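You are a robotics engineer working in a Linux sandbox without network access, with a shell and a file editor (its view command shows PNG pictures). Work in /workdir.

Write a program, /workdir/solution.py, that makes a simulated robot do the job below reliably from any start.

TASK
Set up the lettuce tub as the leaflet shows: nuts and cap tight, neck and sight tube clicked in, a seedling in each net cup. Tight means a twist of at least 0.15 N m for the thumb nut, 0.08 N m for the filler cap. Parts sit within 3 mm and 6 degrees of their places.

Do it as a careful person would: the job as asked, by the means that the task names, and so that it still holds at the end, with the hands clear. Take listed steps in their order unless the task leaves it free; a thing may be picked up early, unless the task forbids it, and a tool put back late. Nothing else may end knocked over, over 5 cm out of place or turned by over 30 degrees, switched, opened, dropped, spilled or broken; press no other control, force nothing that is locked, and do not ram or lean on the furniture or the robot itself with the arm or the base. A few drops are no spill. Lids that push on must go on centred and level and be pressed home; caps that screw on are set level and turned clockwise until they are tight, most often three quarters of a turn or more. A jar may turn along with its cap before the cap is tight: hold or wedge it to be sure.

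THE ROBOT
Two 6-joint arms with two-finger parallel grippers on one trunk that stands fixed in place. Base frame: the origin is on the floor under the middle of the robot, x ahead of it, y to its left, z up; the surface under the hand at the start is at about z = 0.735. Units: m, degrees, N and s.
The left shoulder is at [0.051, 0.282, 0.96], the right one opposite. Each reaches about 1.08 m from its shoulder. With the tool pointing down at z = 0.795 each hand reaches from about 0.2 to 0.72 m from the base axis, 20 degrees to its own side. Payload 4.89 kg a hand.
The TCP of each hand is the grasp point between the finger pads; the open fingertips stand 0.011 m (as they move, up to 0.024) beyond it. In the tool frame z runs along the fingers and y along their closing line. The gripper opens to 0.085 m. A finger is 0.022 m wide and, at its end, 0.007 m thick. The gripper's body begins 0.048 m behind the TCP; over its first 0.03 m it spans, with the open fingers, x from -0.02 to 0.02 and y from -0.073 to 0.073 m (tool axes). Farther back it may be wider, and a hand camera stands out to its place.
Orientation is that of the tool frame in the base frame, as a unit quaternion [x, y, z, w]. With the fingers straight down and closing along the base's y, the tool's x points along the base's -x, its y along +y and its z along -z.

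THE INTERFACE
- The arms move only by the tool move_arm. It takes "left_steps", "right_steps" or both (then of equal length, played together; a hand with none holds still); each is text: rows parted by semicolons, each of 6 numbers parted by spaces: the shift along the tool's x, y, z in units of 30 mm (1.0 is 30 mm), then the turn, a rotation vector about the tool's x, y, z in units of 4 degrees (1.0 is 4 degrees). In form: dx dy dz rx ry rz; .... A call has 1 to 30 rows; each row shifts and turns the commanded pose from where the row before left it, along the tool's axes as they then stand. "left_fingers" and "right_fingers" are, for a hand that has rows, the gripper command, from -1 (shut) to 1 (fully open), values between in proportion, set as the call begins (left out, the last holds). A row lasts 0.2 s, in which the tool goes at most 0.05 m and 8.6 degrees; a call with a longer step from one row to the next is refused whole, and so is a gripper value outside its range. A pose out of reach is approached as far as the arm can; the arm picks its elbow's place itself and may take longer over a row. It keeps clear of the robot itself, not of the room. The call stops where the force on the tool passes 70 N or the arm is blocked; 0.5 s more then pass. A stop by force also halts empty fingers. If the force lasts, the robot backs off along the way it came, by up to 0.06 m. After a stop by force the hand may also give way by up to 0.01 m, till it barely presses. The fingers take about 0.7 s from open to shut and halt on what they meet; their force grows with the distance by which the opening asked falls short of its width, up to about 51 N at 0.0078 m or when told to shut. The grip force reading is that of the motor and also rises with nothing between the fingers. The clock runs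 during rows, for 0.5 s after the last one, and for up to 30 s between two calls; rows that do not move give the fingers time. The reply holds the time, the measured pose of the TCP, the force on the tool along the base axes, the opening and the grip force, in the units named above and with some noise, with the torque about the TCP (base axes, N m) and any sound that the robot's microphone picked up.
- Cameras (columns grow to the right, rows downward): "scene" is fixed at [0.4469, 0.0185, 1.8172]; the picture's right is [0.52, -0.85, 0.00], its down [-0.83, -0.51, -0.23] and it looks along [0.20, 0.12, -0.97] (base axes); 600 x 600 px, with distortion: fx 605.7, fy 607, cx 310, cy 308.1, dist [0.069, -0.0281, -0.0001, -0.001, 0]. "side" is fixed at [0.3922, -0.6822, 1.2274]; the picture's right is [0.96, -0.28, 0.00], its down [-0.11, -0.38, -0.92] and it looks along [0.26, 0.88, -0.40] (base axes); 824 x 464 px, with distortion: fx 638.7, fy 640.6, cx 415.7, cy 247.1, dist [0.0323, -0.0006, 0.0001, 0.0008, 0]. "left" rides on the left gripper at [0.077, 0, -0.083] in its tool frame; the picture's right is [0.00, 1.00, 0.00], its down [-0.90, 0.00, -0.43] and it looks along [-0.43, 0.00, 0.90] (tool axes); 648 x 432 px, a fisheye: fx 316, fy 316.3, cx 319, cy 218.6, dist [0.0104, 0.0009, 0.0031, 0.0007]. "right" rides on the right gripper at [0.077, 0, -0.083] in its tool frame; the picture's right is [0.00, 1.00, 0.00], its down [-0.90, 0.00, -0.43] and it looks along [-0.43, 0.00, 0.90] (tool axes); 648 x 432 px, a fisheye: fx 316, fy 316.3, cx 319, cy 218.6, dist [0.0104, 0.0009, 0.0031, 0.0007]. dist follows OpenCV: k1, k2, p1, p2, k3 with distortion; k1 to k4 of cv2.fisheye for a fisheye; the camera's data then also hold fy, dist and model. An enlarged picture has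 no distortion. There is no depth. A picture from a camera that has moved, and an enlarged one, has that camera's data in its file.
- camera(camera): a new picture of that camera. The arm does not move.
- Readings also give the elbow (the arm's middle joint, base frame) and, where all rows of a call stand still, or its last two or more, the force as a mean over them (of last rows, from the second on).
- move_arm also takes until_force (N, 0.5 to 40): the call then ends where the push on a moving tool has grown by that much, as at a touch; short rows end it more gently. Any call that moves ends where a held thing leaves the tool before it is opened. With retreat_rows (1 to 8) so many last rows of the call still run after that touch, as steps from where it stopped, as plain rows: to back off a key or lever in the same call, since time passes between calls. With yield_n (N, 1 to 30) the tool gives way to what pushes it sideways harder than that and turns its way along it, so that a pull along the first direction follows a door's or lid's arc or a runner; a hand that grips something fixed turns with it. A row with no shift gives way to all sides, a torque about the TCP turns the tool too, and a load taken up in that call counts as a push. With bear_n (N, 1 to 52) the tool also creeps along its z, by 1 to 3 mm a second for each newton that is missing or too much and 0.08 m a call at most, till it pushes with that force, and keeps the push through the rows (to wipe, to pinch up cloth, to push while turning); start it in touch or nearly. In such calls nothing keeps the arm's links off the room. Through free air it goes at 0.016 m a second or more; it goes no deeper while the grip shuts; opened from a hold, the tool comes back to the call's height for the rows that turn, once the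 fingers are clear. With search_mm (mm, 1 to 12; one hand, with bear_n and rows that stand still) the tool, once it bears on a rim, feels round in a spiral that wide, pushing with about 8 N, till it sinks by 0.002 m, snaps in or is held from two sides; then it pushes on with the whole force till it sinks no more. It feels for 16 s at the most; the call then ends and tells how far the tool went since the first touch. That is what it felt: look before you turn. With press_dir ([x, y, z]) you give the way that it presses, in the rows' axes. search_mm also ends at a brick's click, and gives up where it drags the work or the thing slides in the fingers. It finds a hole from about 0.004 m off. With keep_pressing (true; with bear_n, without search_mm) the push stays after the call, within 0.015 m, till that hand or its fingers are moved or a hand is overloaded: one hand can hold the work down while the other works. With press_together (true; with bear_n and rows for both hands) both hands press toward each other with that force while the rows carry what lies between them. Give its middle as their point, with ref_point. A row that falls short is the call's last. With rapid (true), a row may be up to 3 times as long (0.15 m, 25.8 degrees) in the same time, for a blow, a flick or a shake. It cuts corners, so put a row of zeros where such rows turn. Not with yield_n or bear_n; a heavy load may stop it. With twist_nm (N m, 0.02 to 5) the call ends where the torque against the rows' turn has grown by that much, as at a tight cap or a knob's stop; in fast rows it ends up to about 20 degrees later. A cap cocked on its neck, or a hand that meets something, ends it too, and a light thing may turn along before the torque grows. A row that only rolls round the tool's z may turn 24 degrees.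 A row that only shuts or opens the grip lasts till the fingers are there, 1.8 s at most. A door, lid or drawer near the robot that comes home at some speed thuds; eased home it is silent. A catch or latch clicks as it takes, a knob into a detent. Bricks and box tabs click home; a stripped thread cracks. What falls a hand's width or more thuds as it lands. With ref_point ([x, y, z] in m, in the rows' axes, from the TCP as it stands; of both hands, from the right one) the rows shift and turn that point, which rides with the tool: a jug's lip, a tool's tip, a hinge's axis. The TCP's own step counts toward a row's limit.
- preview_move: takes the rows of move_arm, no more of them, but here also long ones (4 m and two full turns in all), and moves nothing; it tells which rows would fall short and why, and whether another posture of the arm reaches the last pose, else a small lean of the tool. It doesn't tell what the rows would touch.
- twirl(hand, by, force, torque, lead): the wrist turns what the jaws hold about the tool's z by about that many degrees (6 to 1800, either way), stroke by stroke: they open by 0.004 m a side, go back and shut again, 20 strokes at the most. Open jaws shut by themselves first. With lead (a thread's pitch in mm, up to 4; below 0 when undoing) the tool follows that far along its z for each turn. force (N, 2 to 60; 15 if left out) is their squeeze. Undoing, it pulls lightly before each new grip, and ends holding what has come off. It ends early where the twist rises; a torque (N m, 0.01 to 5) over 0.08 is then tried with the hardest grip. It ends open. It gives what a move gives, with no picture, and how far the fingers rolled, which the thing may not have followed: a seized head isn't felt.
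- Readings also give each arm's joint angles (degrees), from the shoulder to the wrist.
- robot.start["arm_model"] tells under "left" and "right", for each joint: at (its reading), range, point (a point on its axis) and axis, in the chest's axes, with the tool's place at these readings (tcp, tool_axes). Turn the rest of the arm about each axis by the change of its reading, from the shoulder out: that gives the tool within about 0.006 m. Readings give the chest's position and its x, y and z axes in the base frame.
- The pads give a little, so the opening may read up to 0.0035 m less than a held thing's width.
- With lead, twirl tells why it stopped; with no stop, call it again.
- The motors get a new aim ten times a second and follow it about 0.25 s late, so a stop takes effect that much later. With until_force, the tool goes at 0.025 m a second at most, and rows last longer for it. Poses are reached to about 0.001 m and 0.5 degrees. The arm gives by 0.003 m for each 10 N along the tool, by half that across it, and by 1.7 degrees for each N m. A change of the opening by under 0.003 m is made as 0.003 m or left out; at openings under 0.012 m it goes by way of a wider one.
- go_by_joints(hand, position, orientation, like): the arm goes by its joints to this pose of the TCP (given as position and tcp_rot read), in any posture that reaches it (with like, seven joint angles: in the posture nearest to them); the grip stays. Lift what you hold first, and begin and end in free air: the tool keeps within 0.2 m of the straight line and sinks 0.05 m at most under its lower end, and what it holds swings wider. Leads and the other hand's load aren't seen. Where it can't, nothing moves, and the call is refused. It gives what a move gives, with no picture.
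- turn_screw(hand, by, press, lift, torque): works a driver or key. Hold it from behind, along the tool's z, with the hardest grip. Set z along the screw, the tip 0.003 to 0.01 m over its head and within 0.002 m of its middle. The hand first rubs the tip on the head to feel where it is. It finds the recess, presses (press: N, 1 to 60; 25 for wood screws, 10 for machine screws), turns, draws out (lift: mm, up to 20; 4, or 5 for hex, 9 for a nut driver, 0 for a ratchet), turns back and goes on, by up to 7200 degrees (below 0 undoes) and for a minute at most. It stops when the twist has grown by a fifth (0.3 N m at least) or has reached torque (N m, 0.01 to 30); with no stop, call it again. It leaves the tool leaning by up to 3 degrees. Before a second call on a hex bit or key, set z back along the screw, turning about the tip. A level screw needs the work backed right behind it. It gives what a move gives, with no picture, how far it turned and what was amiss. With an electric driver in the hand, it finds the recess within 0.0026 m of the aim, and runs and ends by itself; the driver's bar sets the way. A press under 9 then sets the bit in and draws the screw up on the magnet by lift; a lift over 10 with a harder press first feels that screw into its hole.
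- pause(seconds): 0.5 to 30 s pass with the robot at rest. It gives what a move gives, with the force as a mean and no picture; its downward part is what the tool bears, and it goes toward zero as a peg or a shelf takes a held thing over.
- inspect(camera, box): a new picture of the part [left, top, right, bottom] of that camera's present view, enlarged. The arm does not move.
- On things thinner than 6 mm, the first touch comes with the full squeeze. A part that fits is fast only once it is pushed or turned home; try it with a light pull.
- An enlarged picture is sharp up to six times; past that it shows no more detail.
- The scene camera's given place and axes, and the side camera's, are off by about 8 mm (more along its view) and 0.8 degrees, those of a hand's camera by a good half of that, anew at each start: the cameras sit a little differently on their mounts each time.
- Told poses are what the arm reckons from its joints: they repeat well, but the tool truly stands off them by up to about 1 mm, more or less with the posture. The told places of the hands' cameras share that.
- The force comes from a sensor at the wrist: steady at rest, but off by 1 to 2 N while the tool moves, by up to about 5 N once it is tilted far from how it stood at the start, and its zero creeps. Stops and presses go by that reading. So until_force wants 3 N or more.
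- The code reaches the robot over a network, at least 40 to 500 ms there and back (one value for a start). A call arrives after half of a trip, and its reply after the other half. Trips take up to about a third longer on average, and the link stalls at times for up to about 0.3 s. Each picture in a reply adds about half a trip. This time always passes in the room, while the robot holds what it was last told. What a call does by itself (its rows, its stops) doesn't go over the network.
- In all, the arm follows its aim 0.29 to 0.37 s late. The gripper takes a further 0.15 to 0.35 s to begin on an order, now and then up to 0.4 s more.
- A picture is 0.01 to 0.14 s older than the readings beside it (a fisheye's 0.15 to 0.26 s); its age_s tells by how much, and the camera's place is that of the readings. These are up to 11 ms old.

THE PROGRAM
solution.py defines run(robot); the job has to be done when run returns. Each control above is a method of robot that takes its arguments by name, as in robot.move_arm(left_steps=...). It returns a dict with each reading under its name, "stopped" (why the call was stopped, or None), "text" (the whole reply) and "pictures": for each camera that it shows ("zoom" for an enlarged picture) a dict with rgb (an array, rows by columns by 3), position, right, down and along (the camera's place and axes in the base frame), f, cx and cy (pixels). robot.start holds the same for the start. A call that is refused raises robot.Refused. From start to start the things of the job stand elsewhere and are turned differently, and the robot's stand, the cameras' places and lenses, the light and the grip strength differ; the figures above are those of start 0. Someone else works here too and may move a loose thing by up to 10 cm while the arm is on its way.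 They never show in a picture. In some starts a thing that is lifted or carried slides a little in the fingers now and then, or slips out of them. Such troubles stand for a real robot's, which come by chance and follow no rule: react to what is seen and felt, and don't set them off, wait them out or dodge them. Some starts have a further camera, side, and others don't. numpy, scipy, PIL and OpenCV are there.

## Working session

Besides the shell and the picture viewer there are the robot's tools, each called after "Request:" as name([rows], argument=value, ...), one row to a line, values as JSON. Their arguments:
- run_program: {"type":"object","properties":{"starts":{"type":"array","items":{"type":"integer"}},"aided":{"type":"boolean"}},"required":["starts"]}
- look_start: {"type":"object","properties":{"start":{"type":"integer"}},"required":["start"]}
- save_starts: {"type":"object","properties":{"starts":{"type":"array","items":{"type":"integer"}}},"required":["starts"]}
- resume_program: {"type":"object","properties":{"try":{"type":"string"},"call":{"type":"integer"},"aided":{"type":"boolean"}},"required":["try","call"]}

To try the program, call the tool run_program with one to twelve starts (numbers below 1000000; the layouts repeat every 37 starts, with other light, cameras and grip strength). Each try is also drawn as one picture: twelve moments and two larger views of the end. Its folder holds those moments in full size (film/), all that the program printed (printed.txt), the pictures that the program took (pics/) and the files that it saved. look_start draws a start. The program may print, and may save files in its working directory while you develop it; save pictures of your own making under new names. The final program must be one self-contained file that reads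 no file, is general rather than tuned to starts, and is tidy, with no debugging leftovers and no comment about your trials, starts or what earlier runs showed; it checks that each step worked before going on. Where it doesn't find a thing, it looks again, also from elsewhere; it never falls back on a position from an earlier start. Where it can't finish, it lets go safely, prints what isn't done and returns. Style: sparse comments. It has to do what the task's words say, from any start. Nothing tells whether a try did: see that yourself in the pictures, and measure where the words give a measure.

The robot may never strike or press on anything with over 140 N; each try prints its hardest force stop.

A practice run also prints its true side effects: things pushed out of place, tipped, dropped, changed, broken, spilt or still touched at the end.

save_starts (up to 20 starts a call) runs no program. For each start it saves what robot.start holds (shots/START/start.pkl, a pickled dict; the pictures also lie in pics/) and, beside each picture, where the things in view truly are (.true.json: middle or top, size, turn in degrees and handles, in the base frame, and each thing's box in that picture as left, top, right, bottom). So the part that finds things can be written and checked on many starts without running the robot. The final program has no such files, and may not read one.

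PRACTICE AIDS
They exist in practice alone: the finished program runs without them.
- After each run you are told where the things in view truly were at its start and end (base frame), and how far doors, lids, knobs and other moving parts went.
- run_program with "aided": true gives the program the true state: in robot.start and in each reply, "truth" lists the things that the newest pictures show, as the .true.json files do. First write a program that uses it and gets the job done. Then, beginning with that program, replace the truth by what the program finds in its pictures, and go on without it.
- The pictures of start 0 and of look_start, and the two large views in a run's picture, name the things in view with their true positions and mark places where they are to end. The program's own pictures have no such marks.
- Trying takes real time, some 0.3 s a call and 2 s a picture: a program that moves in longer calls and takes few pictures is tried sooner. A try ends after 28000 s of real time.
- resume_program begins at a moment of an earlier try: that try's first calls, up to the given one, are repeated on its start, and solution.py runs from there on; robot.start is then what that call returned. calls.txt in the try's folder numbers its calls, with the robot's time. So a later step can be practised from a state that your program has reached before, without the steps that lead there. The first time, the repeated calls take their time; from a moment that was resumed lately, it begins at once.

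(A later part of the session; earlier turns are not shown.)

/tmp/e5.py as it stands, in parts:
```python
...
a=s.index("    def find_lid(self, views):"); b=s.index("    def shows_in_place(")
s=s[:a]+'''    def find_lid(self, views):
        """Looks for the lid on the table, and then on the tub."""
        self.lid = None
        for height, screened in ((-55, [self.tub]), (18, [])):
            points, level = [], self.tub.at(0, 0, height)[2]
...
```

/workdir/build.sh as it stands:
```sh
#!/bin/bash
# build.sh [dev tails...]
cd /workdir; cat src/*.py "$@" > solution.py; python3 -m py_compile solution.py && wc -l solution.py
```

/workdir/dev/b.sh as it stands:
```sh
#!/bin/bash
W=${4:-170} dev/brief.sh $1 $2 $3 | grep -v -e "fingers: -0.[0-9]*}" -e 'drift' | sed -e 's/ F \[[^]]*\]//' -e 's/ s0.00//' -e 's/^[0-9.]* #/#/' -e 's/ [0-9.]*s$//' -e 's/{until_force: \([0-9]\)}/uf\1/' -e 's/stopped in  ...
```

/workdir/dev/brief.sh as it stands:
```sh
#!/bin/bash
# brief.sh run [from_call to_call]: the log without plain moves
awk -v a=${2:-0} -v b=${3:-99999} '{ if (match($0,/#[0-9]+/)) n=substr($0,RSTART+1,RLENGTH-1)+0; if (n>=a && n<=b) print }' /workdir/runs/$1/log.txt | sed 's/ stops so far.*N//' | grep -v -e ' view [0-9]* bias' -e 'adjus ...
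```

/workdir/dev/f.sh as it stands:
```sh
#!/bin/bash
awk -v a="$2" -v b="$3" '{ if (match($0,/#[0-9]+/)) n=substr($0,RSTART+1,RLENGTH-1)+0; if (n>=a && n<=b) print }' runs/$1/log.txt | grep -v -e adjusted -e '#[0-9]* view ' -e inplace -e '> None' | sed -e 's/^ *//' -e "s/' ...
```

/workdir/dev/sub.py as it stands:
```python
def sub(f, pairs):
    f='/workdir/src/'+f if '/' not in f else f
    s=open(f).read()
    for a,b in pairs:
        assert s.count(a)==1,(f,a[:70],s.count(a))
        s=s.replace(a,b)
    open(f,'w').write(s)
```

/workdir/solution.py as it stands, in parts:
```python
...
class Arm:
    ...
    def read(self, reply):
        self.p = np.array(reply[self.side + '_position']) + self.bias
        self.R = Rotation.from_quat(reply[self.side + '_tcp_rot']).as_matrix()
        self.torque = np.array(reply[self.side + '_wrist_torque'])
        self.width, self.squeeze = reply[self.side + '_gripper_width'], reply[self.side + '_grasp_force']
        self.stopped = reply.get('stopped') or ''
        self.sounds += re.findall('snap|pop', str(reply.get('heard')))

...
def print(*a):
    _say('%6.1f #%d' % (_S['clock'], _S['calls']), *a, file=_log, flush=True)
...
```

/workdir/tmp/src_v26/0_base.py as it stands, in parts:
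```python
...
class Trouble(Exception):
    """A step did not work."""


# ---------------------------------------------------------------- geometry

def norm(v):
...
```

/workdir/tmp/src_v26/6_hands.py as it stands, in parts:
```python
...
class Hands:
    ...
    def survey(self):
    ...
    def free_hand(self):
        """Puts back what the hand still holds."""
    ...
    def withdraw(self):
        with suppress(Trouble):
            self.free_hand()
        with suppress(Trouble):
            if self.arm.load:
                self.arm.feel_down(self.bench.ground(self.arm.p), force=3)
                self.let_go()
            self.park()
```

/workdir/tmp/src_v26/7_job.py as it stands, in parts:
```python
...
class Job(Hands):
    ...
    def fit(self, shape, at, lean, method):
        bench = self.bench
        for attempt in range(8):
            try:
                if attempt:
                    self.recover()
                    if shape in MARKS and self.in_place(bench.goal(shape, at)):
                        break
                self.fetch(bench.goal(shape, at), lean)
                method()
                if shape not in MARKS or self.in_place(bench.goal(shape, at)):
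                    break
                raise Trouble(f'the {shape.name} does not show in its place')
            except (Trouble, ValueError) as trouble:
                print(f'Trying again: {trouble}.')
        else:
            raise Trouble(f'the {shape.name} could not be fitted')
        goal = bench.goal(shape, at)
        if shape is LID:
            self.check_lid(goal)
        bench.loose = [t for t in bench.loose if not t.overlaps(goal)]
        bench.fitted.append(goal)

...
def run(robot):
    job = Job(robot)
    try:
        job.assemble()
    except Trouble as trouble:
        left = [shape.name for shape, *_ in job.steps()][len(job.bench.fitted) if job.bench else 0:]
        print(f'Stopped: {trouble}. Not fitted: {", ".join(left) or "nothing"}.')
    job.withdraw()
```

```bash
cd /workdir && ./build.sh && awk 'length>120 {print FILENAME": "FNR": "length}' src/*.py; python3 - <<'E'
import ast,re,collections
src=open('/workdir/solution.py').read(); t=ast.parse(src)
names=collections.Counter(re.findall(r'[A-Za-z_][A-Za-z_0-9]*',src))
for n in ast.walk(t):
    if isinstance(n,(ast.FunctionDef,ast.ClassDef)) and names[n.name]<2 and n.name not in('run',): print('unused def',n.name)
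    if isinstance(n,ast.Name) and isinstance(n.ctx,ast.Store) and names[n.id]<2: print('unused name',n.id,n.lineno)
    if isinstance(n,ast.Attribute) and isinstance(n.ctx,ast.Store) and names[n.attr]<2: print('unused attr',n.attr,n.lineno)
for f in ast.walk(t):
    if isinstance(f,ast.FunctionDef):
        st={x.id for x in ast.walk(f) if isinstance(x,ast.Name) and isinstance(x.ctx,ast.Store)}|{a.arg for a in f.args.args}
        ld={x.id for x in ast.walk(f) if isinstance(x,ast.Name) and isinstance(x.ctx,ast.Load)}
        if st-ld-{'_','self'}: print(f.name,st-ld-{'_','self'})
E
dev/b.sh 035_start43 445 480 140 | head -40; grep -v '^        ' runs/035_start43/log.txt | awk '$2+0>=0' | sed -n '/#454/,$p' | grep -e examine -e 'plan' -e Trying | cut -c1-170 | head -50
```

```text
1727 solution.py
spots {'eye'}
#445 examine seedling@[169.3 104.6 -70. ] t0 s0.81 -> seedling@[169.7 105.3 -70. ] t0 s0.76 [97, 98]
#445 plan seedling@[169.7 105.3 -70. ] t0 s0.76 0 -> left lean 0 width 34 open 48 lack 0.0 cost 3.5 seedling@[ 47.2 85.1 -21. ] t0 s0
#446 move l 4 {fingers: 0.12} [169.7 105.4 53.4] w47.3 g0.1 
#447 confirm seedling@[169.4 105.4 -70. ] t0 s0.79 [-0.26 0.08 -0. ] shows 1.00
#454 load seedling@[40.8 84.2 32.3] t12 s0.16 [-1.97 -0.19 -1.69] [ 0.06 12.28 0.17] shows 0.83 view 100
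#454 Trying again: the seedling sits badly in the fingers.
#456 load seedling@[50.8 84.6 80.7] t6 s0.22 [ 0.61 0.02 -0.8 ] [-0.19 -6.16 0.14] shows 0.94 view 101
#457 move l 1 {fingers: 0.12} [ 47.2 84.5 148.5] w47.3 g0.0 
#461 inplace seedling@[ 47.2 84.9 -21. ] t0 [ 0.05 -0.14 0. ] False view 103
#463 inplace seedling@[ 47.2 85.1 -21. ] t0 [ 0.02 0.01 -0. ] False view 104
#465 inplace seedling@[ 47.2 85.1 -21. ] t0 [0.03 0.04 0. ] False view 105
#469 examine seedling@[ 170.5 -106.1 -70. ] t0 s0.77 -> seedling@[ 170.1 -104.7 -70. ] t0 s0.72 [106, 107]
#469 plan seedling@[ 170.1 -104.7 -70. ] t0 s0.72 0 -> left lean -10 width 34 open 40 lack 0.0 cost 5.5 seedling@[ 47.2 85.1 -21. ] t
#471 confirm seedling@[ 169.9 -104.8 -70. ] t0 s0.70 [-0.17 -0.08 -0. ] shows 1.00
#478 load seedling@[47.1 85.6 28.7] t1 s0.77 [-0.92 0.17 1.96] [-0.49 0.94 0.12] shows 0.85 view 109
#478 track [-1.17 0.62 -0. ] yaw -0.38 view 109
1257.2 #454 Trying again: the seedling sits badly in the fingers.
1274.7 #469 examine seedling@[ 170.5 -106.1  -70. ] t0 s0.77 -> seedling@[ 170.1 -104.7  -70. ] t0 s0.72 [106, 107]
1274.7 #469 plan seedling@[ 170.1 -104.7  -70. ] t0 s0.72 0 -> left lean -10 width 34 open 40 lack 0.0 cost 5.5 seedling@[ 47.2  85.1 -21. ] t0 s0.00 0.2s
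1308.5 #489 examine seedling@[168.3  34.4 -70. ] t0 s0.78 -> seedling@[169.9  35.2 -70. ] t0 s0.79 [111, 112]
1308.5 #489 plan seedling@[169.9  35.2 -70. ] t0 s0.79 0 -> left lean 0 width 34 open 48 lack 0.0 cost 2.5 seedling@[ 46.8  23.1 -21. ] t0 s0.00 0.5s
1346.2 #510 examine seedling@[ 170.3 -174.9  -70. ] t0 s0.84 -> seedling@[ 170.4 -174.8  -70. ] t0 s0.79 [116, 117]
1346.2 #510 plan seedling@[ 170.4 -174.8  -70. ] t0 s0.79 0 -> left lean -20 width 34 open 48 lack 0.0 cost 5.3 seedling@[ 46.4 -38.9 -21. ] t0 s0.00 0.3s
1380.0 #529 examine seedling@[170.  -34.9 -70. ] t0 s0.70 -> seedling@[170.  -34.9 -70. ] t0 s0.70 [121, 122]
1380.0 #529 plan seedling@[170.  -34.9 -70. ] t0 s0.70 0 -> left lean -10 width 34 open 48 lack 0.0 cost 2.7 seedling@[-44.8  85.7 -21. ] t0 s0.00 0.5s
1417.9 #552 examine seedling@[169.7 175.7 -70. ] t0 s0.73 -> seedling@[169.8 175.3 -70. ] t0 s0.81 [126, 127]
1417.9 #552 plan seedling@[169.8 175.3 -70. ] t0 s0.81 0 -> left lean 0 width 34 open 48 lack 0.0 cost 2.1 seedling@[-45.2  23.7 -21. ] t0 s0.00 0.7s
1459.9 #578 examine seedling@[137.7 131.6 -62.5] t77 s0.77 -> seedling@[137.6 133.  -58.1] t84 s0.77 [131, 132]
1459.9 #578 plan seedling@[137.6 133.  -58.1] t84 s0.77 0 -> None 0.2s
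1459.9 #578 plan seedling@[137.6 133.  -58.1] t84 s0.77 1 -> None 0.2s
1477.8 #587 examine seedling@[117.9 167.7 -58.1] t84 s0.77 -> seedling@[137.3 146.  -54.6] t88 s0.77 [133, 134]
1477.8 #587 plan seedling@[137.3 146.  -54.6] t88 s0.77 0 -> left lean 110 width 30 open 43 lack 0.0 cost 14.2 seedling@[-170.5  -79.8  -66.9] t84 s0.00 13.0s
1525.3 #606 examine seedling@[-170.5  -79.8  -66.9] t84 s1.00 -> None [137, 138]
1536.8 #616 examine seedling@[143.1 142.8 -56.1] t85 s0.83 -> seedling@[138.6 145.8 -57.3] t85 s0.71 [142, 143]
1536.8 #616 plan seedling@[138.6 145.8 -57.3] t85 s0.71 0 -> None 0.2s
1536.8 #616 plan seedling@[138.6 145.8 -57.3] t85 s0.71 1 -> None 0.2s
1557.3 #626 examine seedling@[138.6 186.6 -57.3] t85 s0.71 -> seedling@[138.5 181.1 -56.8] t86 s0.77 [144, 145]
1557.3 #626 plan seedling@[138.5 181.1 -56.8] t86 s0.77 0 -> left lean 90 width 30 open 43 lack 0.0 cost 9.1 seedling@[-165.2  -59.9  -66.9] t84 s0.00 11.8s
1598.6 #642 examine seedling@[-165.2  -59.9  -66.9] t84 s1.00 -> None [148, 149]
1608.5 #650 examine seedling@[107.2 197.7 -51.5] t93 s0.66 -> seedling@[116.8 196.3 -49.5] t94 s0.79 [152, 153]
1608.5 #650 plan seedling@[116.8 196.3 -49.5] t94 s0.79 0 -> left lean 90 width 30 open 43 lack 0.0 cost 8.6 seedling@[-165.2  -59.9  -66.9] t84 s0.00 13.7s
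1722.2 #709 examine seedling@[-161.7  -56.5  -57.1] t97 s0.82 -> seedling@[-164.4  -56.8  -66.7] t85 s0.64 [174, 175]
1722.2 #709 plan seedling@[-164.4  -56.8  -66.7] t85 s0.64 0 -> left lean 45 width 30 open 43 lack 0.0 cost 8.2 seedling@[-205. -240.  -79.] t0 s0.00 1.1s
1743.3 #722 Trying again: the hand did not arrive (stopped in row 4 (left hand): the held thing left the tool; the commanded pose is now the measured one).
1760.1 #737 examine seedling@[-166.9  -96.9  -72.2] t77 s0.78 -> seedling@[-167.1  -96.5  -66.5] t85 s0.65 [182, 183]
1760.1 #737 plan seedling@[-167.1  -96.5  -66.5] t85 s0.65 0 -> left lean 45 width 30 open 43 lack 0.0 cost 8.1 seedling@[-205.   30.  -79.] t0 s0.00 0.9s
1791.3 #755 examine seedling@[-205.   30.  -79.] t0 s1.00 -> seedling@[-205.2   28.7  -79. ] t0 s0.88 [186, 187]
1791.3 #755 plan seedling@[-205.2   28.7  -79. ] t0 s0.88 0 -> left lean 0 width 34 open 48 lack 0.0 cost 1.6 seedling@[-45.6 -38.3 -21. ] t0 s0.00 1.0s
```

```bash
cd /workdir && dev/f.sh 035_start43 587 602 150; dev/f.sh 035_start43 626 638 150 | grep -v 'move l 3 '; dev/f.sh 035_start43 650 668 150 | grep -v 'move l 3 '
```

```text
1477.8 #587 examine seedling@[117.9 167.7 -58.1] t84 s0.77 -> seedling@[137.3 146.  -54.6] t88 s0.77 [133, 134]
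1477.8 #587 plan seedling@[137.3 146.  -54.6] t88 s0.77 0 -> left lean 110 width 30 open 43 lack 0.0 cost 14.2 seedling@[-170.5  -79.8  -66.9] t84 s0.
#588 move l 9 {fingers: 0.01} [130.5 136.4  18.4] w43.1 g0.1 
1493.8 #589 confirm seedling@[137.1 145.  -57.4] t85 s0.87 [-0.34 -0.82 -0.64] shows 1.00
#590 move l 3  [130.6 137.2  18.4] w43.1 g0.2 
#591 move l 3  [130.  136.   18.4] w43.1 g0.1 
#592 move l 3  [130.  137.   18.6] w43.1 g0.0 
#593 move l 17 {until_force: 5} [130.3 136.8 -38.4] w43.1 g0.1 
#594 move l 1 {fingers: -0.24} [130.1 136.6 -38.5] w32.3 g0.0 
#595 move l 1 {fingers: -0.34} [130.2 136.6 -37.9] w28.4 g1.2 
#596 move l 4  [129.9 136.8 -13.4] w28.4 g0.0 
#597 move l 30  [-178.7  -75.8  -17.7] w28.4 g0.0 
#598 move l 1  [-178.8  -75.7  -17.6] w28.4 g0.0 
1514.3 #599 load seedling@[-171.   -80.5  -39.5] t82 s-0.03 [ 0.25  0.01 -0.07] [0.01 2.61 0.06] shows 0.94 view 136
#600 move l 13 {until_force: 3} [-178.9  -75.8  -47.4] w28.4 g0.2 
#601 move l 1 {fingers: 0.01} [-178.9  -75.8  -47.4] w43.1 g0.1 
#602 move l 4  [-178.4  -75.8   12.4] w43.1 g0.0 
1557.3 #626 examine seedling@[138.6 186.6 -57.3] t85 s0.71 -> seedling@[138.5 181.1 -56.8] t86 s0.77 [144, 145]
1557.3 #626 plan seedling@[138.5 181.1 -56.8] t86 s0.77 0 -> left lean 90 width 30 open 43 lack 0.0 cost 9.1 seedling@[-165.2  -59.9  -66.9] t84 s0.00
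#627 move l 4 {fingers: 0.01} [134.3 164.8  19. ] w43.1 g0.0 
1571.1 #628 confirm seedling@[138.7 180.9 -57.4] t85 s0.72 [ 0.01 -0.05 -0.12] shows 1.00
#630 move l 16 {until_force: 5} [134.9 165.4 -35.6] w43.1 g0.2 
#631 move l 1 {fingers: -0.24} [135.  165.  -35.1] w32.3 g0.1 
#632 move l 1 {fingers: -0.34} [135.4 165.  -34.9] w28.8 g1.0 
#633 move l 4  [134.4 164.9 -11.1] w28.4 g0.1 
#634 move l 29  [-181.1  -59.3  -14.7] w28.4 g0.0 
1587.6 #635 load seedling@[-164.4  -59.2  -32.6] t89 s-0.03 [-0.33  0.05 -0.98] [-0.   -5.1   0.12] shows 0.92 view 147
#636 move l 14 {until_force: 3} [-180.7  -59.2  -45. ] w28.4 g0.1 
#637 move l 1 {fingers: 0.01} [-180.7  -59.3  -45. ] w43.1 g0.0 
#638 move l 4  [-181.2  -59.2   14.3] w43.1 g0.0 
1608.5 #650 examine seedling@[107.2 197.7 -51.5] t93 s0.66 -> seedling@[116.8 196.3 -49.5] t94 s0.79 [152, 153]
1608.5 #650 plan seedling@[116.8 196.3 -49.5] t94 s0.79 0 -> left lean 90 width 30 open 43 lack 0.0 cost 8.6 seedling@[-165.2  -59.9  -66.9] t84 s0.00
#651 move l 5 {fingers: 0.01} [118.9 176.3  23.1] w42.9 g0.1 
1624.3 #652 confirm seedling@[117.4 194.9 -57.5] t85 s0.71 [-1.21 -0.99 -1.69] shows 1.00
#653 move l 4  [119.6 177.4  23.3] w42.9 g0.1 
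#656 move l 17 {until_force: 5} [119.8 177.4 -37. ] w42.9 g0.2 
#658 move l 1 {fingers: -0.25} [119.6 178.4 -37.4] w31.9 g0.0 
#659 move l 1 {fingers: -0.36} [119.6 178.3 -37.2] w27.5 g1.7 
#660 move l 4  [119.7 178.1 -12.1] w27.5 g1.6 
#661 move l 29  [-180.1  -60.7  -14.6] w27.5 g1.8 
1645.2 #662 load seedling@[-162.5  -60.9  -46. ] t86 s0.75 [-3.08 -0.24 11.22] [ 0.04 -1.69 -0.08] shows 0.98 view 155
#663 move l 14 {until_force: 3} [-180.3  -60.6  -45.7] w27.5 g1.4 stopped in row 14 (left hand): the force on the tool changed by as much as 
#664 move l 1 {fingers: 0.01} [-180.2  -60.6  -45.6] w43.1 g0.0 
#665 move l 5  [-180.4  -60.7   14.9] w43.1 g0.0 
#666 move l 8 {fingers: 1.0} [-200.1  150.1  195.7] w85.1 g0.0 
#668 move l 8 {fingers: 1.0} [110.7 130.7 193.9] w85.1 g0.0 
```

```bash
cd /workdir && python3 - <<'E'
exec(open('dev/sub.py').read())
sub('0_base.py',[('''    """A step did not work."""
''','''    """A step did not work."""


FAULTS = (Trouble, ValueError)  # the latter comes from a fit to a picture that shows nothing
''')])
sub('6_hands.py',[("""        with suppress(Trouble):
            self.free_hand()
        with suppress(Trouble):""","""        with suppress(*FAULTS):
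            self.free_hand()
        with suppress(*FAULTS):""")])
sub('7_job.py',[("except (Trouble, ValueError) as trouble:","except FAULTS as trouble:"),
("            with suppress(Trouble):\n                self.survey()","            with suppress(*FAULTS):\n                self.survey()"),
("    except Trouble as trouble:\n        left","    except FAULTS as trouble:\n        left")])
E
./build.sh dev/trace.py; tail -22 src/7_job.py
```

```text
1818 solution.py
            raise Trouble('the neck or the sight tube has popped out')

    def assemble(self):
        for _ in range(2):
            with suppress(*FAULTS):
                self.survey()
                break
        else:
            self.survey()
        for step in self.steps():
            self.fit(*step)
        self.review()


def run(robot):
    job = Job(robot)
    try:
        job.assemble()
    except FAULTS as trouble:
        left = [shape.name for shape, *_ in job.steps()][len(job.bench.fitted) if job.bench else 0:]
        print(f'Stopped: {trouble}. Not fitted: {", ".join(left) or "nothing"}.')
    job.withdraw()
```

Request:
run_program(starts=[46,48,49,50,51,52,53,54,55,56,74,75], aided=true)

```text
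start 46: the program ran to its end; ended at 1708 s after 570 calls; force stops 0; side effects: none; picture: runs/036_start46/film.png
truly, at the start (base frame, m): level float middle [0.68, 0.02, 0.792], turned -90.0 degrees; holed tub lid middle [0.805, 0.51, 0.77], turned 0.0 degrees; net cup middle [0.571, 0.002, 0.758], turned -92.0 degrees; lettuce seedling middle [0.93, 0.404, 0.786], turned -90.0 degrees; net cup middle [0.769, -0.026, 0.767], turned 113.0 degrees; lettuce seedling middle [0.931, 0.334, 0.786], turned -23.0 degrees; net cup middle [0.502, -0.157, 0.758], turned -84.0 degrees; lettuce seedling middle [0.931, 0.266, 0.786], turned 44.0 degrees; net cup middle [0.845, 0.015, 0.767], turned -90.0 degrees; lettuce seedling middle [0.93, 0.196, 0.786], turned 111.0 degrees; net cup middle [0.845, -0.07, 0.767], turned -90.0 degrees; lettuce seedling middle [0.929, 0.125, 0.786], turned 178.0 degrees; net cup middle [0.845, -0.155, 0.767], turned -90.0 degrees; lettuce seedling middle [0.93, 0.054, 0.786], turned -115.0 degrees; thumb nut middle [0.742, -0.116, 0.751], turned -91.0 degrees; thumb nut middle [0.648, -0.183, 0.751], turned 7.0 degrees
truly, at the end (base frame, m): level float middle [0.709, 0.129, 0.796], turned -93.0 degrees; holed tub lid middle [0.76, 0.229, 0.83], turned -90.0 degrees; net cup middle [0.714, 0.194, 0.809], turned -124.0 degrees; lettuce seedling middle [0.715, 0.316, 0.831], turned -16.0 degrees; net cup middle [0.807, 0.256, 0.809], turned 173.0 degrees; lettuce seedling middle [0.806, 0.255, 0.831], turned -63.0 degrees; net cup middle [0.715, 0.255, 0.809], turned -83.0 degrees; lettuce seedling middle [0.808, 0.318, 0.831], turned -16.0 degrees; net cup middle [0.807, 0.317, 0.809], turned -60.0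 degrees; lettuce seedling middle [0.805, 0.192, 0.831], turned -153.0 degrees; net cup middle [0.807, 0.193, 0.809], turned -89.0 degrees; lettuce seedling middle [0.715, 0.196, 0.831], turned 90.0 degrees; net cup middle [0.715, 0.316, 0.809], turned -43.0 degrees; lettuce seedling middle [0.715, 0.255, 0.831], turned 7.0 degrees; thumb nut middle [0.761, 0.357, 0.827], turned -37.0 degrees; thumb nut middle [0.761, 0.101, 0.827], turned 22.0 degrees

start 48: the program ran to its end; ended at 1623 s after 606 calls; force stops 1, the hardest at 70 N; side effects: none; picture: runs/036_start48/film.png
truly, at the start (base frame, m): level float middle [0.63, -0.08, 0.792], turned -90.0 degrees; holed tub lid middle [0.755, 0.41, 0.77], turned 0.0 degrees; net cup middle [0.71, -0.085, 0.767], turned -90.0 degrees; lettuce seedling middle [0.88, 0.304, 0.786], turned -90.0 degrees; net cup middle [0.456, -0.276, 0.758], turned -90.0 degrees; lettuce seedling middle [0.881, 0.235, 0.786], turned -23.0 degrees; net cup middle [0.464, -0.175, 0.758], turned 106.0 degrees; lettuce seedling middle [0.833, 0.176, 0.786], turned -85.0 degrees; net cup middle [0.808, -0.067, 0.767], turned -97.0 degrees; lettuce seedling middle [0.88, 0.096, 0.786], turned 111.0 degrees; net cup middle [0.807, -0.179, 0.767], turned 5.0 degrees; lettuce seedling middle [0.879, 0.025, 0.786], turned 178.0 degrees; net cup middle [0.795, -0.255, 0.767], turned -90.0 degrees; lettuce seedling middle [0.879, -0.046, 0.786], turned -115.0 degrees; thumb nut middle [0.713, -0.201, 0.751], turned -47.0 degrees; thumb nut middle [0.692, -0.261, 0.751], turned -134.0 degrees
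truly, at the end (base frame, m): level float middle [0.658, 0.03, 0.796], turned -76.0 degrees; holed tub lid middle [0.711, 0.132, 0.83], turned -90.0 degrees; net cup middle [0.757, 0.159, 0.809], turned 1.0 degrees; lettuce seedling middle [0.664, 0.157, 0.831], turned -76.0 degrees; net cup middle [0.665, 0.096, 0.809], turned -45.0 degrees; lettuce seedling middle [0.663, 0.217, 0.831], turned -35.0 degrees; net cup middle [0.665, 0.157, 0.809], turned 55.0 degrees; lettuce seedling middle [0.664, 0.096, 0.831], turned -94.0 degrees; net cup middle [0.756, 0.22, 0.809], turned -67.0 degrees; lettuce seedling middle [0.754, 0.221, 0.831], turned 162.0 degrees; net cup middle [0.757, 0.096, 0.809], turned 0.0 degrees; lettuce seedling middle [0.756, 0.095, 0.831], turned -150.0 degrees; net cup middle [0.663, 0.219, 0.809], turned -54.0 degrees; lettuce seedling middle [0.755, 0.158, 0.831], turned -150.0 degrees; thumb nut middle [0.709, 0.259, 0.827], turned -14.0 degrees; thumb nut middle [0.71, 0.003, 0.827], turned 128.0 degrees

start 49: the program ran to its end; ended at 1498 s after 488 calls; force stops 0; side effects: none; picture: runs/036_start49/film.png
truly, at the start (base frame, m): level float middle [0.729, -0.146, 0.792], turned 21.0 degrees; holed tub lid middle [0.805, 0.46, 0.77], turned 0.0 degrees; net cup middle [0.677, -0.067, 0.767], turned -177.0 degrees; lettuce seedling middle [0.93, 0.354, 0.786], turned -90.0 degrees; net cup middle [0.6, -0.078, 0.758], turned -179.0 degrees; lettuce seedling middle [0.931, 0.284, 0.786], turned -23.0 degrees; net cup middle [0.76, -0.205, 0.767], turned -90.0 degrees; lettuce seedling middle [0.931, 0.216, 0.786], turned 44.0 degrees; net cup middle [0.845, -0.035, 0.767], turned -90.0 degrees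; lettuce seedling middle [0.884, 0.133, 0.786], turned 52.0 degrees; net cup middle [0.845, -0.13, 0.767], turned 114.0 degrees; lettuce seedling middle [0.929, 0.075, 0.786], turned 178.0 degrees; net cup middle [0.845, -0.205, 0.767], turned -90.0 degrees; lettuce seedling middle [0.909, -0.035, 0.786], turned -81.0 degrees; thumb nut middle [0.536, -0.077, 0.742], turned -15.0 degrees; thumb nut middle [0.765, -0.057, 0.751], turned 98.0 degrees
truly, at the end (base frame, m): level float middle [0.709, 0.078, 0.796], turned -8.0 degrees; holed tub lid middle [0.761, 0.18, 0.83], turned -89.0 degrees; net cup middle [0.806, 0.269, 0.809], turned -178.0 degrees; lettuce seedling middle [0.715, 0.268, 0.831], turned -15.0 degrees; net cup middle [0.806, 0.207, 0.809], turned -89.0 degrees; lettuce seedling middle [0.808, 0.144, 0.831], turned -63.0 degrees; net cup middle [0.715, 0.206, 0.809], turned -61.0 degrees; lettuce seedling middle [0.807, 0.207, 0.831], turned -77.0 degrees; net cup middle [0.714, 0.268, 0.809], turned -60.0 degrees; lettuce seedling middle [0.807, 0.27, 0.831], turned 13.0 degrees; net cup middle [0.808, 0.144, 0.809], turned 103.0 degrees; lettuce seedling middle [0.715, 0.204, 0.831], turned -148.0 degrees; net cup middle [0.716, 0.144, 0.809], turned -13.0 degrees; lettuce seedling middle [0.717, 0.144, 0.831], turned 44.0 degrees; thumb nut middle [0.761, 0.052, 0.827], turned -33.0 degrees; thumb nut middle [0.759, 0.308, 0.827], turned 83.0 degrees

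start 50: the program ran to its end; ended at 1610 s after 621 calls; force stops 0; side effects: none; picture: runs/036_start50/film.png
truly, at the start (base frame, m): level float middle [0.497, -0.224, 0.783], turned -167.0 degrees; holed tub lid middle [0.805, 0.46, 0.77], turned 0.0 degrees; net cup middle [0.752, -0.098, 0.767], turned 80.0 degrees; lettuce seedling middle [0.93, 0.354, 0.786], turned -90.0 degrees; net cup middle [0.537, -0.104, 0.758], turned 76.0 degrees; lettuce seedling middle [0.931, 0.285, 0.786], turned -23.0 degrees; net cup middle [0.77, -0.22, 0.767], turned 42.0 degrees; lettuce seedling middle [0.931, 0.216, 0.786], turned 44.0 degrees; net cup middle [0.772, -0.02, 0.767], turned -61.0 degrees; lettuce seedling middle [0.894, 0.137, 0.786], turned 176.0 degrees; net cup middle [0.845, -0.12, 0.767], turned -90.0 degrees; lettuce seedling middle [0.929, 0.075, 0.786], turned 178.0 degrees; net cup middle [0.845, -0.205, 0.767], turned -90.0 degrees; lettuce seedling middle [0.929, 0.004, 0.786], turned -115.0 degrees; thumb nut middle [0.688, -0.101, 0.751], turned -63.0 degrees; thumb nut middle [0.7, -0.217, 0.751], turned -74.0 degrees
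truly, at the end (base frame, m): level float middle [0.708, 0.081, 0.796], turned -171.0 degrees; holed tub lid middle [0.762, 0.18, 0.83], turned -90.0 degrees; net cup middle [0.808, 0.206, 0.809], turned -175.0 degrees; lettuce seedling middle [0.717, 0.145, 0.831], turned 45.0 degrees; net cup middle [0.807, 0.144, 0.809], turned 61.0 degrees; lettuce seedling middle [0.809, 0.207, 0.831], turned -66.0 degrees; net cup middle [0.716, 0.206, 0.809], turned 132.0 degrees; lettuce seedling middle [0.809, 0.269, 0.831], turned -15.0 degrees; net cup middle [0.808, 0.268, 0.809], turned 30.0 degrees; lettuce seedling middle [0.807, 0.144, 0.831], turned 124.0 degrees; net cup middle [0.716, 0.268, 0.809], turned -105.0 degrees; lettuce seedling middle [0.714, 0.269, 0.831], turned -176.0 degrees; net cup middle [0.716, 0.145, 0.809], turned -61.0 degrees; lettuce seedling middle [0.716, 0.207, 0.831], turned -6.0 degrees; thumb nut middle [0.76, 0.309, 0.827], turned -93.0 degrees; thumb nut middle [0.761, 0.053, 0.827], turned -114.0 degrees

start 51: the program ran to its end; ended at 1565 s after 542 calls; force stops 0; side effects: none; picture: runs/036_start51/film.png
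truly, at the start (base frame, m): level float middle [0.69, -0.17, 0.792], turned 147.0 degrees; holed tub lid middle [0.805, 0.36, 0.77], turned 0.0 degrees; net cup middle [0.76, -0.135, 0.767], turned -90.0 degrees; lettuce seedling middle [0.93, 0.254, 0.786], turned -90.0 degrees; net cup middle [0.76, -0.22, 0.767], turned -90.0 degrees; lettuce seedling middle [0.931, 0.185, 0.786], turned -23.0 degrees; net cup middle [0.486, -0.141, 0.758], turned -76.0 degrees; lettuce seedling middle [0.886, 0.121, 0.786], turned 170.0 degrees; net cup middle [0.852, -0.106, 0.767], turned -102.0 degrees; lettuce seedling middle [0.93, 0.046, 0.786], turned 111.0 degrees; net cup middle [0.845, -0.22, 0.767], turned -90.0 degrees; lettuce seedling middle [0.929, -0.025, 0.786], turned 178.0 degrees; net cup middle [0.871, -0.292, 0.767], turned -103.0 degrees; lettuce seedling middle [0.929, -0.096, 0.786], turned -115.0 degrees; thumb nut middle [0.751, -0.299, 0.751], turned 99.0 degrees; thumb nut middle [0.603, -0.142, 0.742], turned -45.0 degrees
truly, at the end (base frame, m): level float middle [0.709, -0.02, 0.796], turned 145.0 degrees; holed tub lid middle [0.76, 0.08, 0.83], turned -90.0 degrees; net cup middle [0.806, 0.107, 0.809], turned 0.0 degrees; lettuce seedling middle [0.714, 0.168, 0.831], turned -33.0 degrees; net cup middle [0.714, 0.105, 0.809], turned -151.0 degrees; lettuce seedling middle [0.715, 0.044, 0.831], turned -78.0 degrees; net cup middle [0.714, 0.168, 0.809], turned -12.0 degrees; lettuce seedling middle [0.715, 0.105, 0.831], turned -75.0 degrees; net cup middle [0.807, 0.169, 0.809], turned -102.0 degrees; lettuce seedling middle [0.805, 0.043, 0.831], turned -138.0 degrees; net cup middle [0.806, 0.044, 0.809], turned -117.0 degrees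; lettuce seedling middle [0.807, 0.169, 0.831], turned -152.0 degrees; net cup middle [0.715, 0.044, 0.809], turned -43.0 degrees; lettuce seedling middle [0.805, 0.106, 0.831], turned -149.0 degrees; thumb nut middle [0.761, -0.048, 0.827], turned 57.0 degrees; thumb nut middle [0.76, 0.208, 0.827], turned -43.0 degrees

start 52: the program ran to its end; ended at 1461 s after 521 calls; force stops 0; side effects: none; picture: runs/036_start52/film.png
truly, at the start (base frame, m): level float middle [0.33, -0.042, 0.783], turned -77.0 degrees; holed tub lid middle [0.655, 0.51, 0.77], turned 0.0 degrees; net cup middle [0.426, -0.112, 0.758], turned 175.0 degrees; lettuce seedling middle [0.78, 0.404, 0.786], turned -90.0 degrees; net cup middle [0.611, -0.044, 0.767], turned 82.0 degrees; lettuce seedling middle [0.747, 0.332, 0.786], turned -110.0 degrees; net cup middle [0.503, 0.016, 0.767], turned 172.0 degrees; lettuce seedling middle [0.781, 0.266, 0.786], turned 44.0 degrees; net cup middle [0.708, 0.017, 0.767], turned -125.0 degrees; lettuce seedling middle [0.78, 0.196, 0.786], turned 111.0 degrees; net cup middle [0.695, -0.07, 0.767], turned -90.0 degrees; lettuce seedling middle [0.779, 0.125, 0.786], turned 178.0 degrees; net cup middle [0.695, -0.155, 0.767], turned -90.0 degrees; lettuce seedling middle [0.621, 0.049, 0.786], turned 142.0 degrees; thumb nut middle [0.51, -0.178, 0.751], turned 147.0 degrees; thumb nut middle [0.53, -0.1, 0.751], turned -90.0 degrees
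truly, at the end (base frame, m): level float middle [0.558, 0.129, 0.796], turned -102.0 degrees; holed tub lid middle [0.61, 0.23, 0.83], turned -90.0 degrees; net cup middle [0.565, 0.318, 0.809], turned -125.0 degrees; lettuce seedling middle [0.566, 0.195, 0.831], turned 42.0 degrees; net cup middle [0.657, 0.194, 0.809], turned 87.0 degrees; lettuce seedling middle [0.656, 0.317, 0.831], turned 165.0 degrees; net cup middle [0.657, 0.256, 0.809], turned -83.0 degrees; lettuce seedling middle [0.657, 0.255, 0.831], turned -77.0 degrees; net cup middle [0.657, 0.318, 0.809], turned -79.0 degrees; lettuce seedling middle [0.565, 0.319, 0.831], turned 160.0 degrees; net cup middle [0.565, 0.256, 0.809], turned -119.0 degrees; lettuce seedling middle [0.658, 0.196, 0.831], turned 88.0 degrees; net cup middle [0.565, 0.195, 0.809], turned 0.0 degrees; lettuce seedling middle [0.564, 0.256, 0.831], turned 114.0 degrees; thumb nut middle [0.61, 0.102, 0.827], turned 140.0 degrees; thumb nut middle [0.611, 0.358, 0.827], turned -70.0 degrees

start 53: the program ran to its end; ended at 1327 s after 513 calls; force stops 0; side effects: none; picture: runs/036_start53/film.png
truly, at the start (base frame, m): level float middle [0.596, -0.128, 0.792], turned -81.0 degrees; holed tub lid middle [0.705, 0.41, 0.77], turned 0.0 degrees; net cup middle [0.66, -0.085, 0.767], turned -90.0 degrees; lettuce seedling middle [0.83, 0.304, 0.786], turned -90.0 degrees; net cup middle [0.66, -0.17, 0.767], turned -90.0 degrees; lettuce seedling middle [0.831, 0.234, 0.786], turned -23.0 degrees; net cup middle [0.595, -0.191, 0.767], turned -99.0 degrees; lettuce seedling middle [0.831, 0.166, 0.786], turned 44.0 degrees; net cup middle [0.745, -0.085, 0.767], turned -90.0 degrees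; lettuce seedling middle [0.83, 0.096, 0.786], turned 111.0 degrees; net cup middle [0.745, -0.17, 0.767], turned -90.0 degrees; lettuce seedling middle [0.829, 0.025, 0.786], turned 178.0 degrees; net cup middle [0.765, -0.261, 0.767], turned 178.0 degrees; lettuce seedling middle [0.829, -0.046, 0.786], turned -115.0 degrees; thumb nut middle [0.454, -0.162, 0.742], turned 28.0 degrees; thumb nut middle [0.505, -0.132, 0.742], turned 51.0 degrees
truly, at the end (base frame, m): level float middle [0.607, 0.03, 0.796], turned -106.0 degrees; holed tub lid middle [0.661, 0.131, 0.83], turned -91.0 degrees; net cup middle [0.708, 0.157, 0.809], turned 44.0 degrees; lettuce seedling middle [0.614, 0.095, 0.831], turned -78.0 degrees; net cup middle [0.615, 0.156, 0.809], turned -150.0 degrees; lettuce seedling middle [0.709, 0.217, 0.831], turned -4.0 degrees; net cup middle [0.707, 0.093, 0.809], turned -144.0 degrees; lettuce seedling middle [0.707, 0.093, 0.831], turned -78.0 degrees; net cup middle [0.708, 0.218, 0.809], turned -61.0 degrees; lettuce seedling middle [0.709, 0.159, 0.831], turned 101.0 degrees; net cup middle [0.615, 0.22, 0.809], turned -25.0 degrees; lettuce seedling middle [0.613, 0.221, 0.831], turned 149.0 degrees; net cup middle [0.614, 0.096, 0.809], turned -137.0 degrees; lettuce seedling middle [0.614, 0.155, 0.831], turned -138.0 degrees; thumb nut middle [0.658, 0.002, 0.827], turned -21.0 degrees; thumb nut middle [0.662, 0.258, 0.827], turned 50.0 degrees

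start 54: the program ran to its end; ended at 2104 s after 621 calls; force stops 0; side effects: none; picture: runs/036_start54/film.png
truly, at the start (base frame, m): level float middle [0.587, -0.001, 0.792], turned -167.0 degrees; holed tub lid middle [0.705, 0.51, 0.77], turned 0.0 degrees; net cup middle [0.549, -0.164, 0.767], turned 107.0 degrees; lettuce seedling middle [0.83, 0.404, 0.786], turned -90.0 degrees; net cup middle [0.66, -0.059, 0.767], turned 106.0 degrees; lettuce seedling middle [0.831, 0.334, 0.786], turned -23.0 degrees; net cup middle [0.432, 0.018, 0.758], turned 82.0 degrees; lettuce seedling middle [0.831, 0.266, 0.786], turned 44.0 degrees; net cup middle [0.757, 0.028, 0.767], turned 57.0 degrees; lettuce seedling middle [0.83, 0.196, 0.786], turned 111.0 degrees; net cup middle [0.745, -0.07, 0.767], turned -90.0 degrees; lettuce seedling middle [0.829, 0.125, 0.786], turned 178.0 degrees; net cup middle [0.745, -0.155, 0.767], turned -90.0 degrees; lettuce seedling middle [0.83, 0.054, 0.786], turned -115.0 degrees; thumb nut middle [0.58, -0.08, 0.751], turned -134.0 degrees; thumb nut middle [0.526, -0.002, 0.742], turned -72.0 degrees
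truly, at the end (base frame, m): level float middle [0.608, 0.13, 0.796], turned -166.0 degrees; holed tub lid middle [0.66, 0.23, 0.83], turned -90.0 degrees; net cup middle [0.614, 0.194, 0.809], turned 171.0 degrees; lettuce seedling middle [0.615, 0.256, 0.831], turned -75.0 degrees; net cup middle [0.706, 0.194, 0.809], turned 81.0 degrees; lettuce seedling middle [0.708, 0.256, 0.831], turned -65.0 degrees; net cup middle [0.706, 0.256, 0.809], turned 173.0 degrees; lettuce seedling middle [0.614, 0.317, 0.831], turned -14.0 degrees; net cup middle [0.707, 0.318, 0.809], turned 87.0 degrees; lettuce seedling middle [0.705, 0.319, 0.831], turned 162.0 degrees; net cup middle [0.614, 0.318, 0.809], turned -60.0 degrees; lettuce seedling middle [0.705, 0.196, 0.831], turned 87.0 degrees; net cup middle [0.614, 0.256, 0.809], turned -119.0 degrees; lettuce seedling middle [0.615, 0.194, 0.831], turned 44.0 degrees; thumb nut middle [0.66, 0.358, 0.827], turned -167.0 degrees; thumb nut middle [0.66, 0.102, 0.827], turned -55.0 degrees

start 55: the program ran to its end; ended at 1289 s after 501 calls; force stops 0; side effects: none; picture: runs/036_start55/film.png
truly, at the start (base frame, m): level float middle [0.63, -0.03, 0.792], turned -90.0 degrees; holed tub lid middle [0.755, 0.46, 0.77], turned 0.0 degrees; net cup middle [0.71, -0.035, 0.767], turned -90.0 degrees; lettuce seedling middle [0.88, 0.354, 0.786], turned -90.0 degrees; net cup middle [0.715, -0.135, 0.767], turned -175.0 degrees; lettuce seedling middle [0.836, 0.291, 0.786], turned 162.0 degrees; net cup middle [0.71, -0.205, 0.767], turned -90.0 degrees; lettuce seedling middle [0.881, 0.216, 0.786], turned 44.0 degrees; net cup middle [0.795, -0.035, 0.767], turned -90.0 degrees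; lettuce seedling middle [0.846, 0.145, 0.786], turned 102.0 degrees; net cup middle [0.787, -0.132, 0.767], turned -7.0 degrees; lettuce seedling middle [0.879, 0.075, 0.786], turned 178.0 degrees; net cup middle [0.795, -0.205, 0.767], turned -90.0 degrees; lettuce seedling middle [0.879, 0.004, 0.786], turned -115.0 degrees; thumb nut middle [0.559, -0.059, 0.742], turned 72.0 degrees; thumb nut middle [0.518, -0.162, 0.742], turned 114.0 degrees
truly, at the end (base frame, m): level float middle [0.658, 0.079, 0.796], turned -99.0 degrees; holed tub lid middle [0.711, 0.18, 0.83], turned -90.0 degrees; net cup middle [0.758, 0.268, 0.809], turned -46.0 degrees; lettuce seedling middle [0.667, 0.143, 0.831], turned -78.0 degrees; net cup middle [0.666, 0.267, 0.809], turned -119.0 degrees; lettuce seedling middle [0.665, 0.208, 0.831], turned 103.0 degrees; net cup middle [0.666, 0.143, 0.809], turned -28.0 degrees; lettuce seedling middle [0.758, 0.206, 0.831], turned -77.0 degrees; net cup middle [0.757, 0.206, 0.809], turned -9.0 degrees; lettuce seedling middle [0.756, 0.269, 0.831], turned 161.0 degrees; net cup middle [0.758, 0.143, 0.809], turned -24.0 degrees; lettuce seedling middle [0.758, 0.145, 0.831], turned 90.0 degrees; net cup middle [0.666, 0.205, 0.809], turned -136.0 degrees; lettuce seedling middle [0.666, 0.267, 0.831], turned -36.0 degrees; thumb nut middle [0.711, 0.307, 0.827], turned 56.0 degrees; thumb nut middle [0.71, 0.051, 0.827], turned 114.0 degrees

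start 56: the program ran to its end; ended at 1407 s after 505 calls; force stops 0; side effects: none; picture: runs/036_start56/film.png
truly, at the start (base frame, m): level float middle [0.58, 0.02, 0.792], turned -90.0 degrees; holed tub lid middle [0.705, 0.51, 0.77], turned 0.0 degrees; net cup middle [0.66, 0.015, 0.767], turned -90.0 degrees; lettuce seedling middle [0.83, 0.404, 0.786], turned -90.0 degrees; net cup middle [0.656, -0.085, 0.767], turned 7.0 degrees; lettuce seedling middle [0.831, 0.334, 0.786], turned -23.0 degrees; net cup middle [0.406, -0.029, 0.758], turned 57.0 degrees; lettuce seedling middle [0.831, 0.266, 0.786], turned 44.0 degrees; net cup middle [0.736, 0.036, 0.767], turned -118.0 degrees; lettuce seedling middle [0.83, 0.196, 0.786], turned 111.0 degrees; net cup middle [0.745, -0.07, 0.767], turned -90.0 degrees; lettuce seedling middle [0.829, 0.125, 0.786], turned 178.0 degrees; net cup middle [0.817, -0.106, 0.767], turned -110.0 degrees; lettuce seedling middle [0.83, 0.054, 0.786], turned -115.0 degrees; thumb nut middle [0.585, -0.175, 0.751], turned 162.0 degrees; thumb nut middle [0.676, -0.172, 0.751], turned 152.0 degrees
truly, at the end (base frame, m): level float middle [0.608, 0.129, 0.796], turned -120.0 degrees; holed tub lid middle [0.661, 0.229, 0.83], turned -90.0 degrees; net cup middle [0.708, 0.255, 0.809], turned -1.0 degrees; lettuce seedling middle [0.616, 0.195, 0.831], turned 44.0 degrees; net cup middle [0.707, 0.193, 0.809], turned -9.0 degrees; lettuce seedling middle [0.615, 0.255, 0.831], turned -64.0 degrees; net cup middle [0.616, 0.317, 0.809], turned 79.0 degrees; lettuce seedling middle [0.709, 0.192, 0.831], turned -76.0 degrees; net cup middle [0.707, 0.317, 0.809], turned -74.0 degrees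; lettuce seedling middle [0.705, 0.318, 0.831], turned 161.0 degrees; net cup middle [0.615, 0.256, 0.809], turned -83.0 degrees; lettuce seedling middle [0.615, 0.318, 0.831], turned 164.0 degrees; net cup middle [0.615, 0.194, 0.809], turned -81.0 degrees; lettuce seedling middle [0.708, 0.255, 0.831], turned -77.0 degrees; thumb nut middle [0.661, 0.101, 0.827], turned -145.0 degrees; thumb nut middle [0.661, 0.357, 0.827], turned -120.0 degrees

start 74: the program ran to its end; ended at 1293 s after 486 calls; force stops 0; side effects: none; picture: runs/036_start74/film.png
truly, at the start (base frame, m): level float middle [0.58, 0.02, 0.792], turned -90.0 degrees; holed tub lid middle [0.705, 0.51, 0.77], turned 0.0 degrees; net cup middle [0.66, 0.015, 0.767], turned -90.0 degrees; lettuce seedling middle [0.83, 0.404, 0.786], turned -90.0 degrees; net cup middle [0.661, -0.118, 0.767], turned 124.0 degrees; lettuce seedling middle [0.831, 0.335, 0.786], turned -23.0 degrees; net cup middle [0.555, -0.108, 0.767], turned -1.0 degrees; lettuce seedling middle [0.831, 0.266, 0.786], turned 44.0 degrees; net cup middle [0.731, 0.027, 0.767], turned 25.0 degrees; lettuce seedling middle [0.791, 0.19, 0.786], turned 175.0 degrees; net cup middle [0.745, -0.07, 0.767], turned -90.0 degrees; lettuce seedling middle [0.829, 0.125, 0.786], turned 178.0 degrees; net cup middle [0.745, -0.155, 0.767], turned -90.0 degrees; lettuce seedling middle [0.813, 0.017, 0.786], turned 58.0 degrees; thumb nut middle [0.58, -0.04, 0.751], turned -90.0 degrees; thumb nut middle [0.531, -0.007, 0.744], turned 165.0 degrees
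truly, at the end (base frame, m): level float middle [0.61, 0.13, 0.796], turned -95.0 degrees; holed tub lid middle [0.66, 0.23, 0.83], turned -90.0 degrees; net cup middle [0.707, 0.257, 0.809], turned -8.0 degrees; lettuce seedling middle [0.615, 0.195, 0.831], turned 43.0 degrees; net cup middle [0.615, 0.318, 0.809], turned 153.0 degrees; lettuce seedling middle [0.615, 0.256, 0.831], turned -64.0 degrees; net cup middle [0.615, 0.256, 0.809], turned 25.0 degrees; lettuce seedling middle [0.707, 0.193, 0.831], turned -77.0 degrees; net cup middle [0.707, 0.318, 0.809], turned 80.0 degrees; lettuce seedling middle [0.705, 0.318, 0.831], turned 178.0 degrees; net cup middle [0.707, 0.194, 0.809], turned -60.0 degrees; lettuce seedling middle [0.706, 0.258, 0.831], turned 104.0 degrees; net cup middle [0.615, 0.194, 0.809], turned -61.0 degrees; lettuce seedling middle [0.614, 0.319, 0.831], turned 160.0 degrees; thumb nut middle [0.66, 0.358, 0.827], turned -31.0 degrees; thumb nut middle [0.661, 0.102, 0.827], turned 156.0 degrees

start 75: the program ran to its end; ended at 1440 s after 576 calls; force stops 0; side effects: none; picture: runs/036_start75/film.png
truly, at the start (base frame, m): level float middle [0.545, -0.2, 0.783], turned -170.0 degrees; holed tub lid middle [0.805, 0.41, 0.77], turned 0.0 degrees; net cup middle [0.76, -0.085, 0.767], turned -90.0 degrees; lettuce seedling middle [0.93, 0.304, 0.786], turned -90.0 degrees; net cup middle [0.482, -0.095, 0.758], turned 122.0 degrees; lettuce seedling middle [0.931, 0.235, 0.786], turned -23.0 degrees; net cup middle [0.731, -0.19, 0.767], turned 74.0 degrees; lettuce seedling middle [0.931, 0.166, 0.786], turned 44.0 degrees; net cup middle [0.85, -0.062, 0.767], turned -19.0 degrees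; lettuce seedling middle [0.93, 0.096, 0.786], turned 111.0 degrees; net cup middle [0.845, -0.17, 0.767], turned -90.0 degrees; lettuce seedling middle [0.929, 0.025, 0.786], turned 178.0 degrees; net cup middle [0.929, -0.101, 0.767], turned 2.0 degrees; lettuce seedling middle [0.876, 0.095, 0.786], turned 89.0 degrees; thumb nut middle [0.691, -0.281, 0.751], turned -70.0 degrees; thumb nut middle [0.642, -0.27, 0.751], turned -4.0 degrees
truly, at the end (base frame, m): level float middle [0.708, 0.03, 0.796], turned 173.0 degrees; holed tub lid middle [0.761, 0.13, 0.83], turned -90.0 degrees; net cup middle [0.807, 0.218, 0.809], turned -45.0 degrees; lettuce seedling middle [0.714, 0.155, 0.831], turned -78.0 degrees; net cup middle [0.715, 0.094, 0.809], turned 167.0 degrees; lettuce seedling middle [0.717, 0.218, 0.831], turned -4.0 degrees; net cup middle [0.715, 0.156, 0.809], turned 15.0 degrees; lettuce seedling middle [0.809, 0.156, 0.831], turned 42.0 degrees; net cup middle [0.807, 0.157, 0.809], turned 71.0 degrees; lettuce seedling middle [0.806, 0.219, 0.831], turned 146.0 degrees; net cup middle [0.806, 0.094, 0.809], turned -75.0 degrees; lettuce seedling middle [0.805, 0.093, 0.831], turned -154.0 degrees; net cup middle [0.715, 0.218, 0.809], turned 28.0 degrees; lettuce seedling middle [0.717, 0.095, 0.831], turned 42.0 degrees; thumb nut middle [0.76, 0.001, 0.827], turned 23.0 degrees; thumb nut middle [0.76, 0.257, 0.827], turned 36.0 degrees
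```

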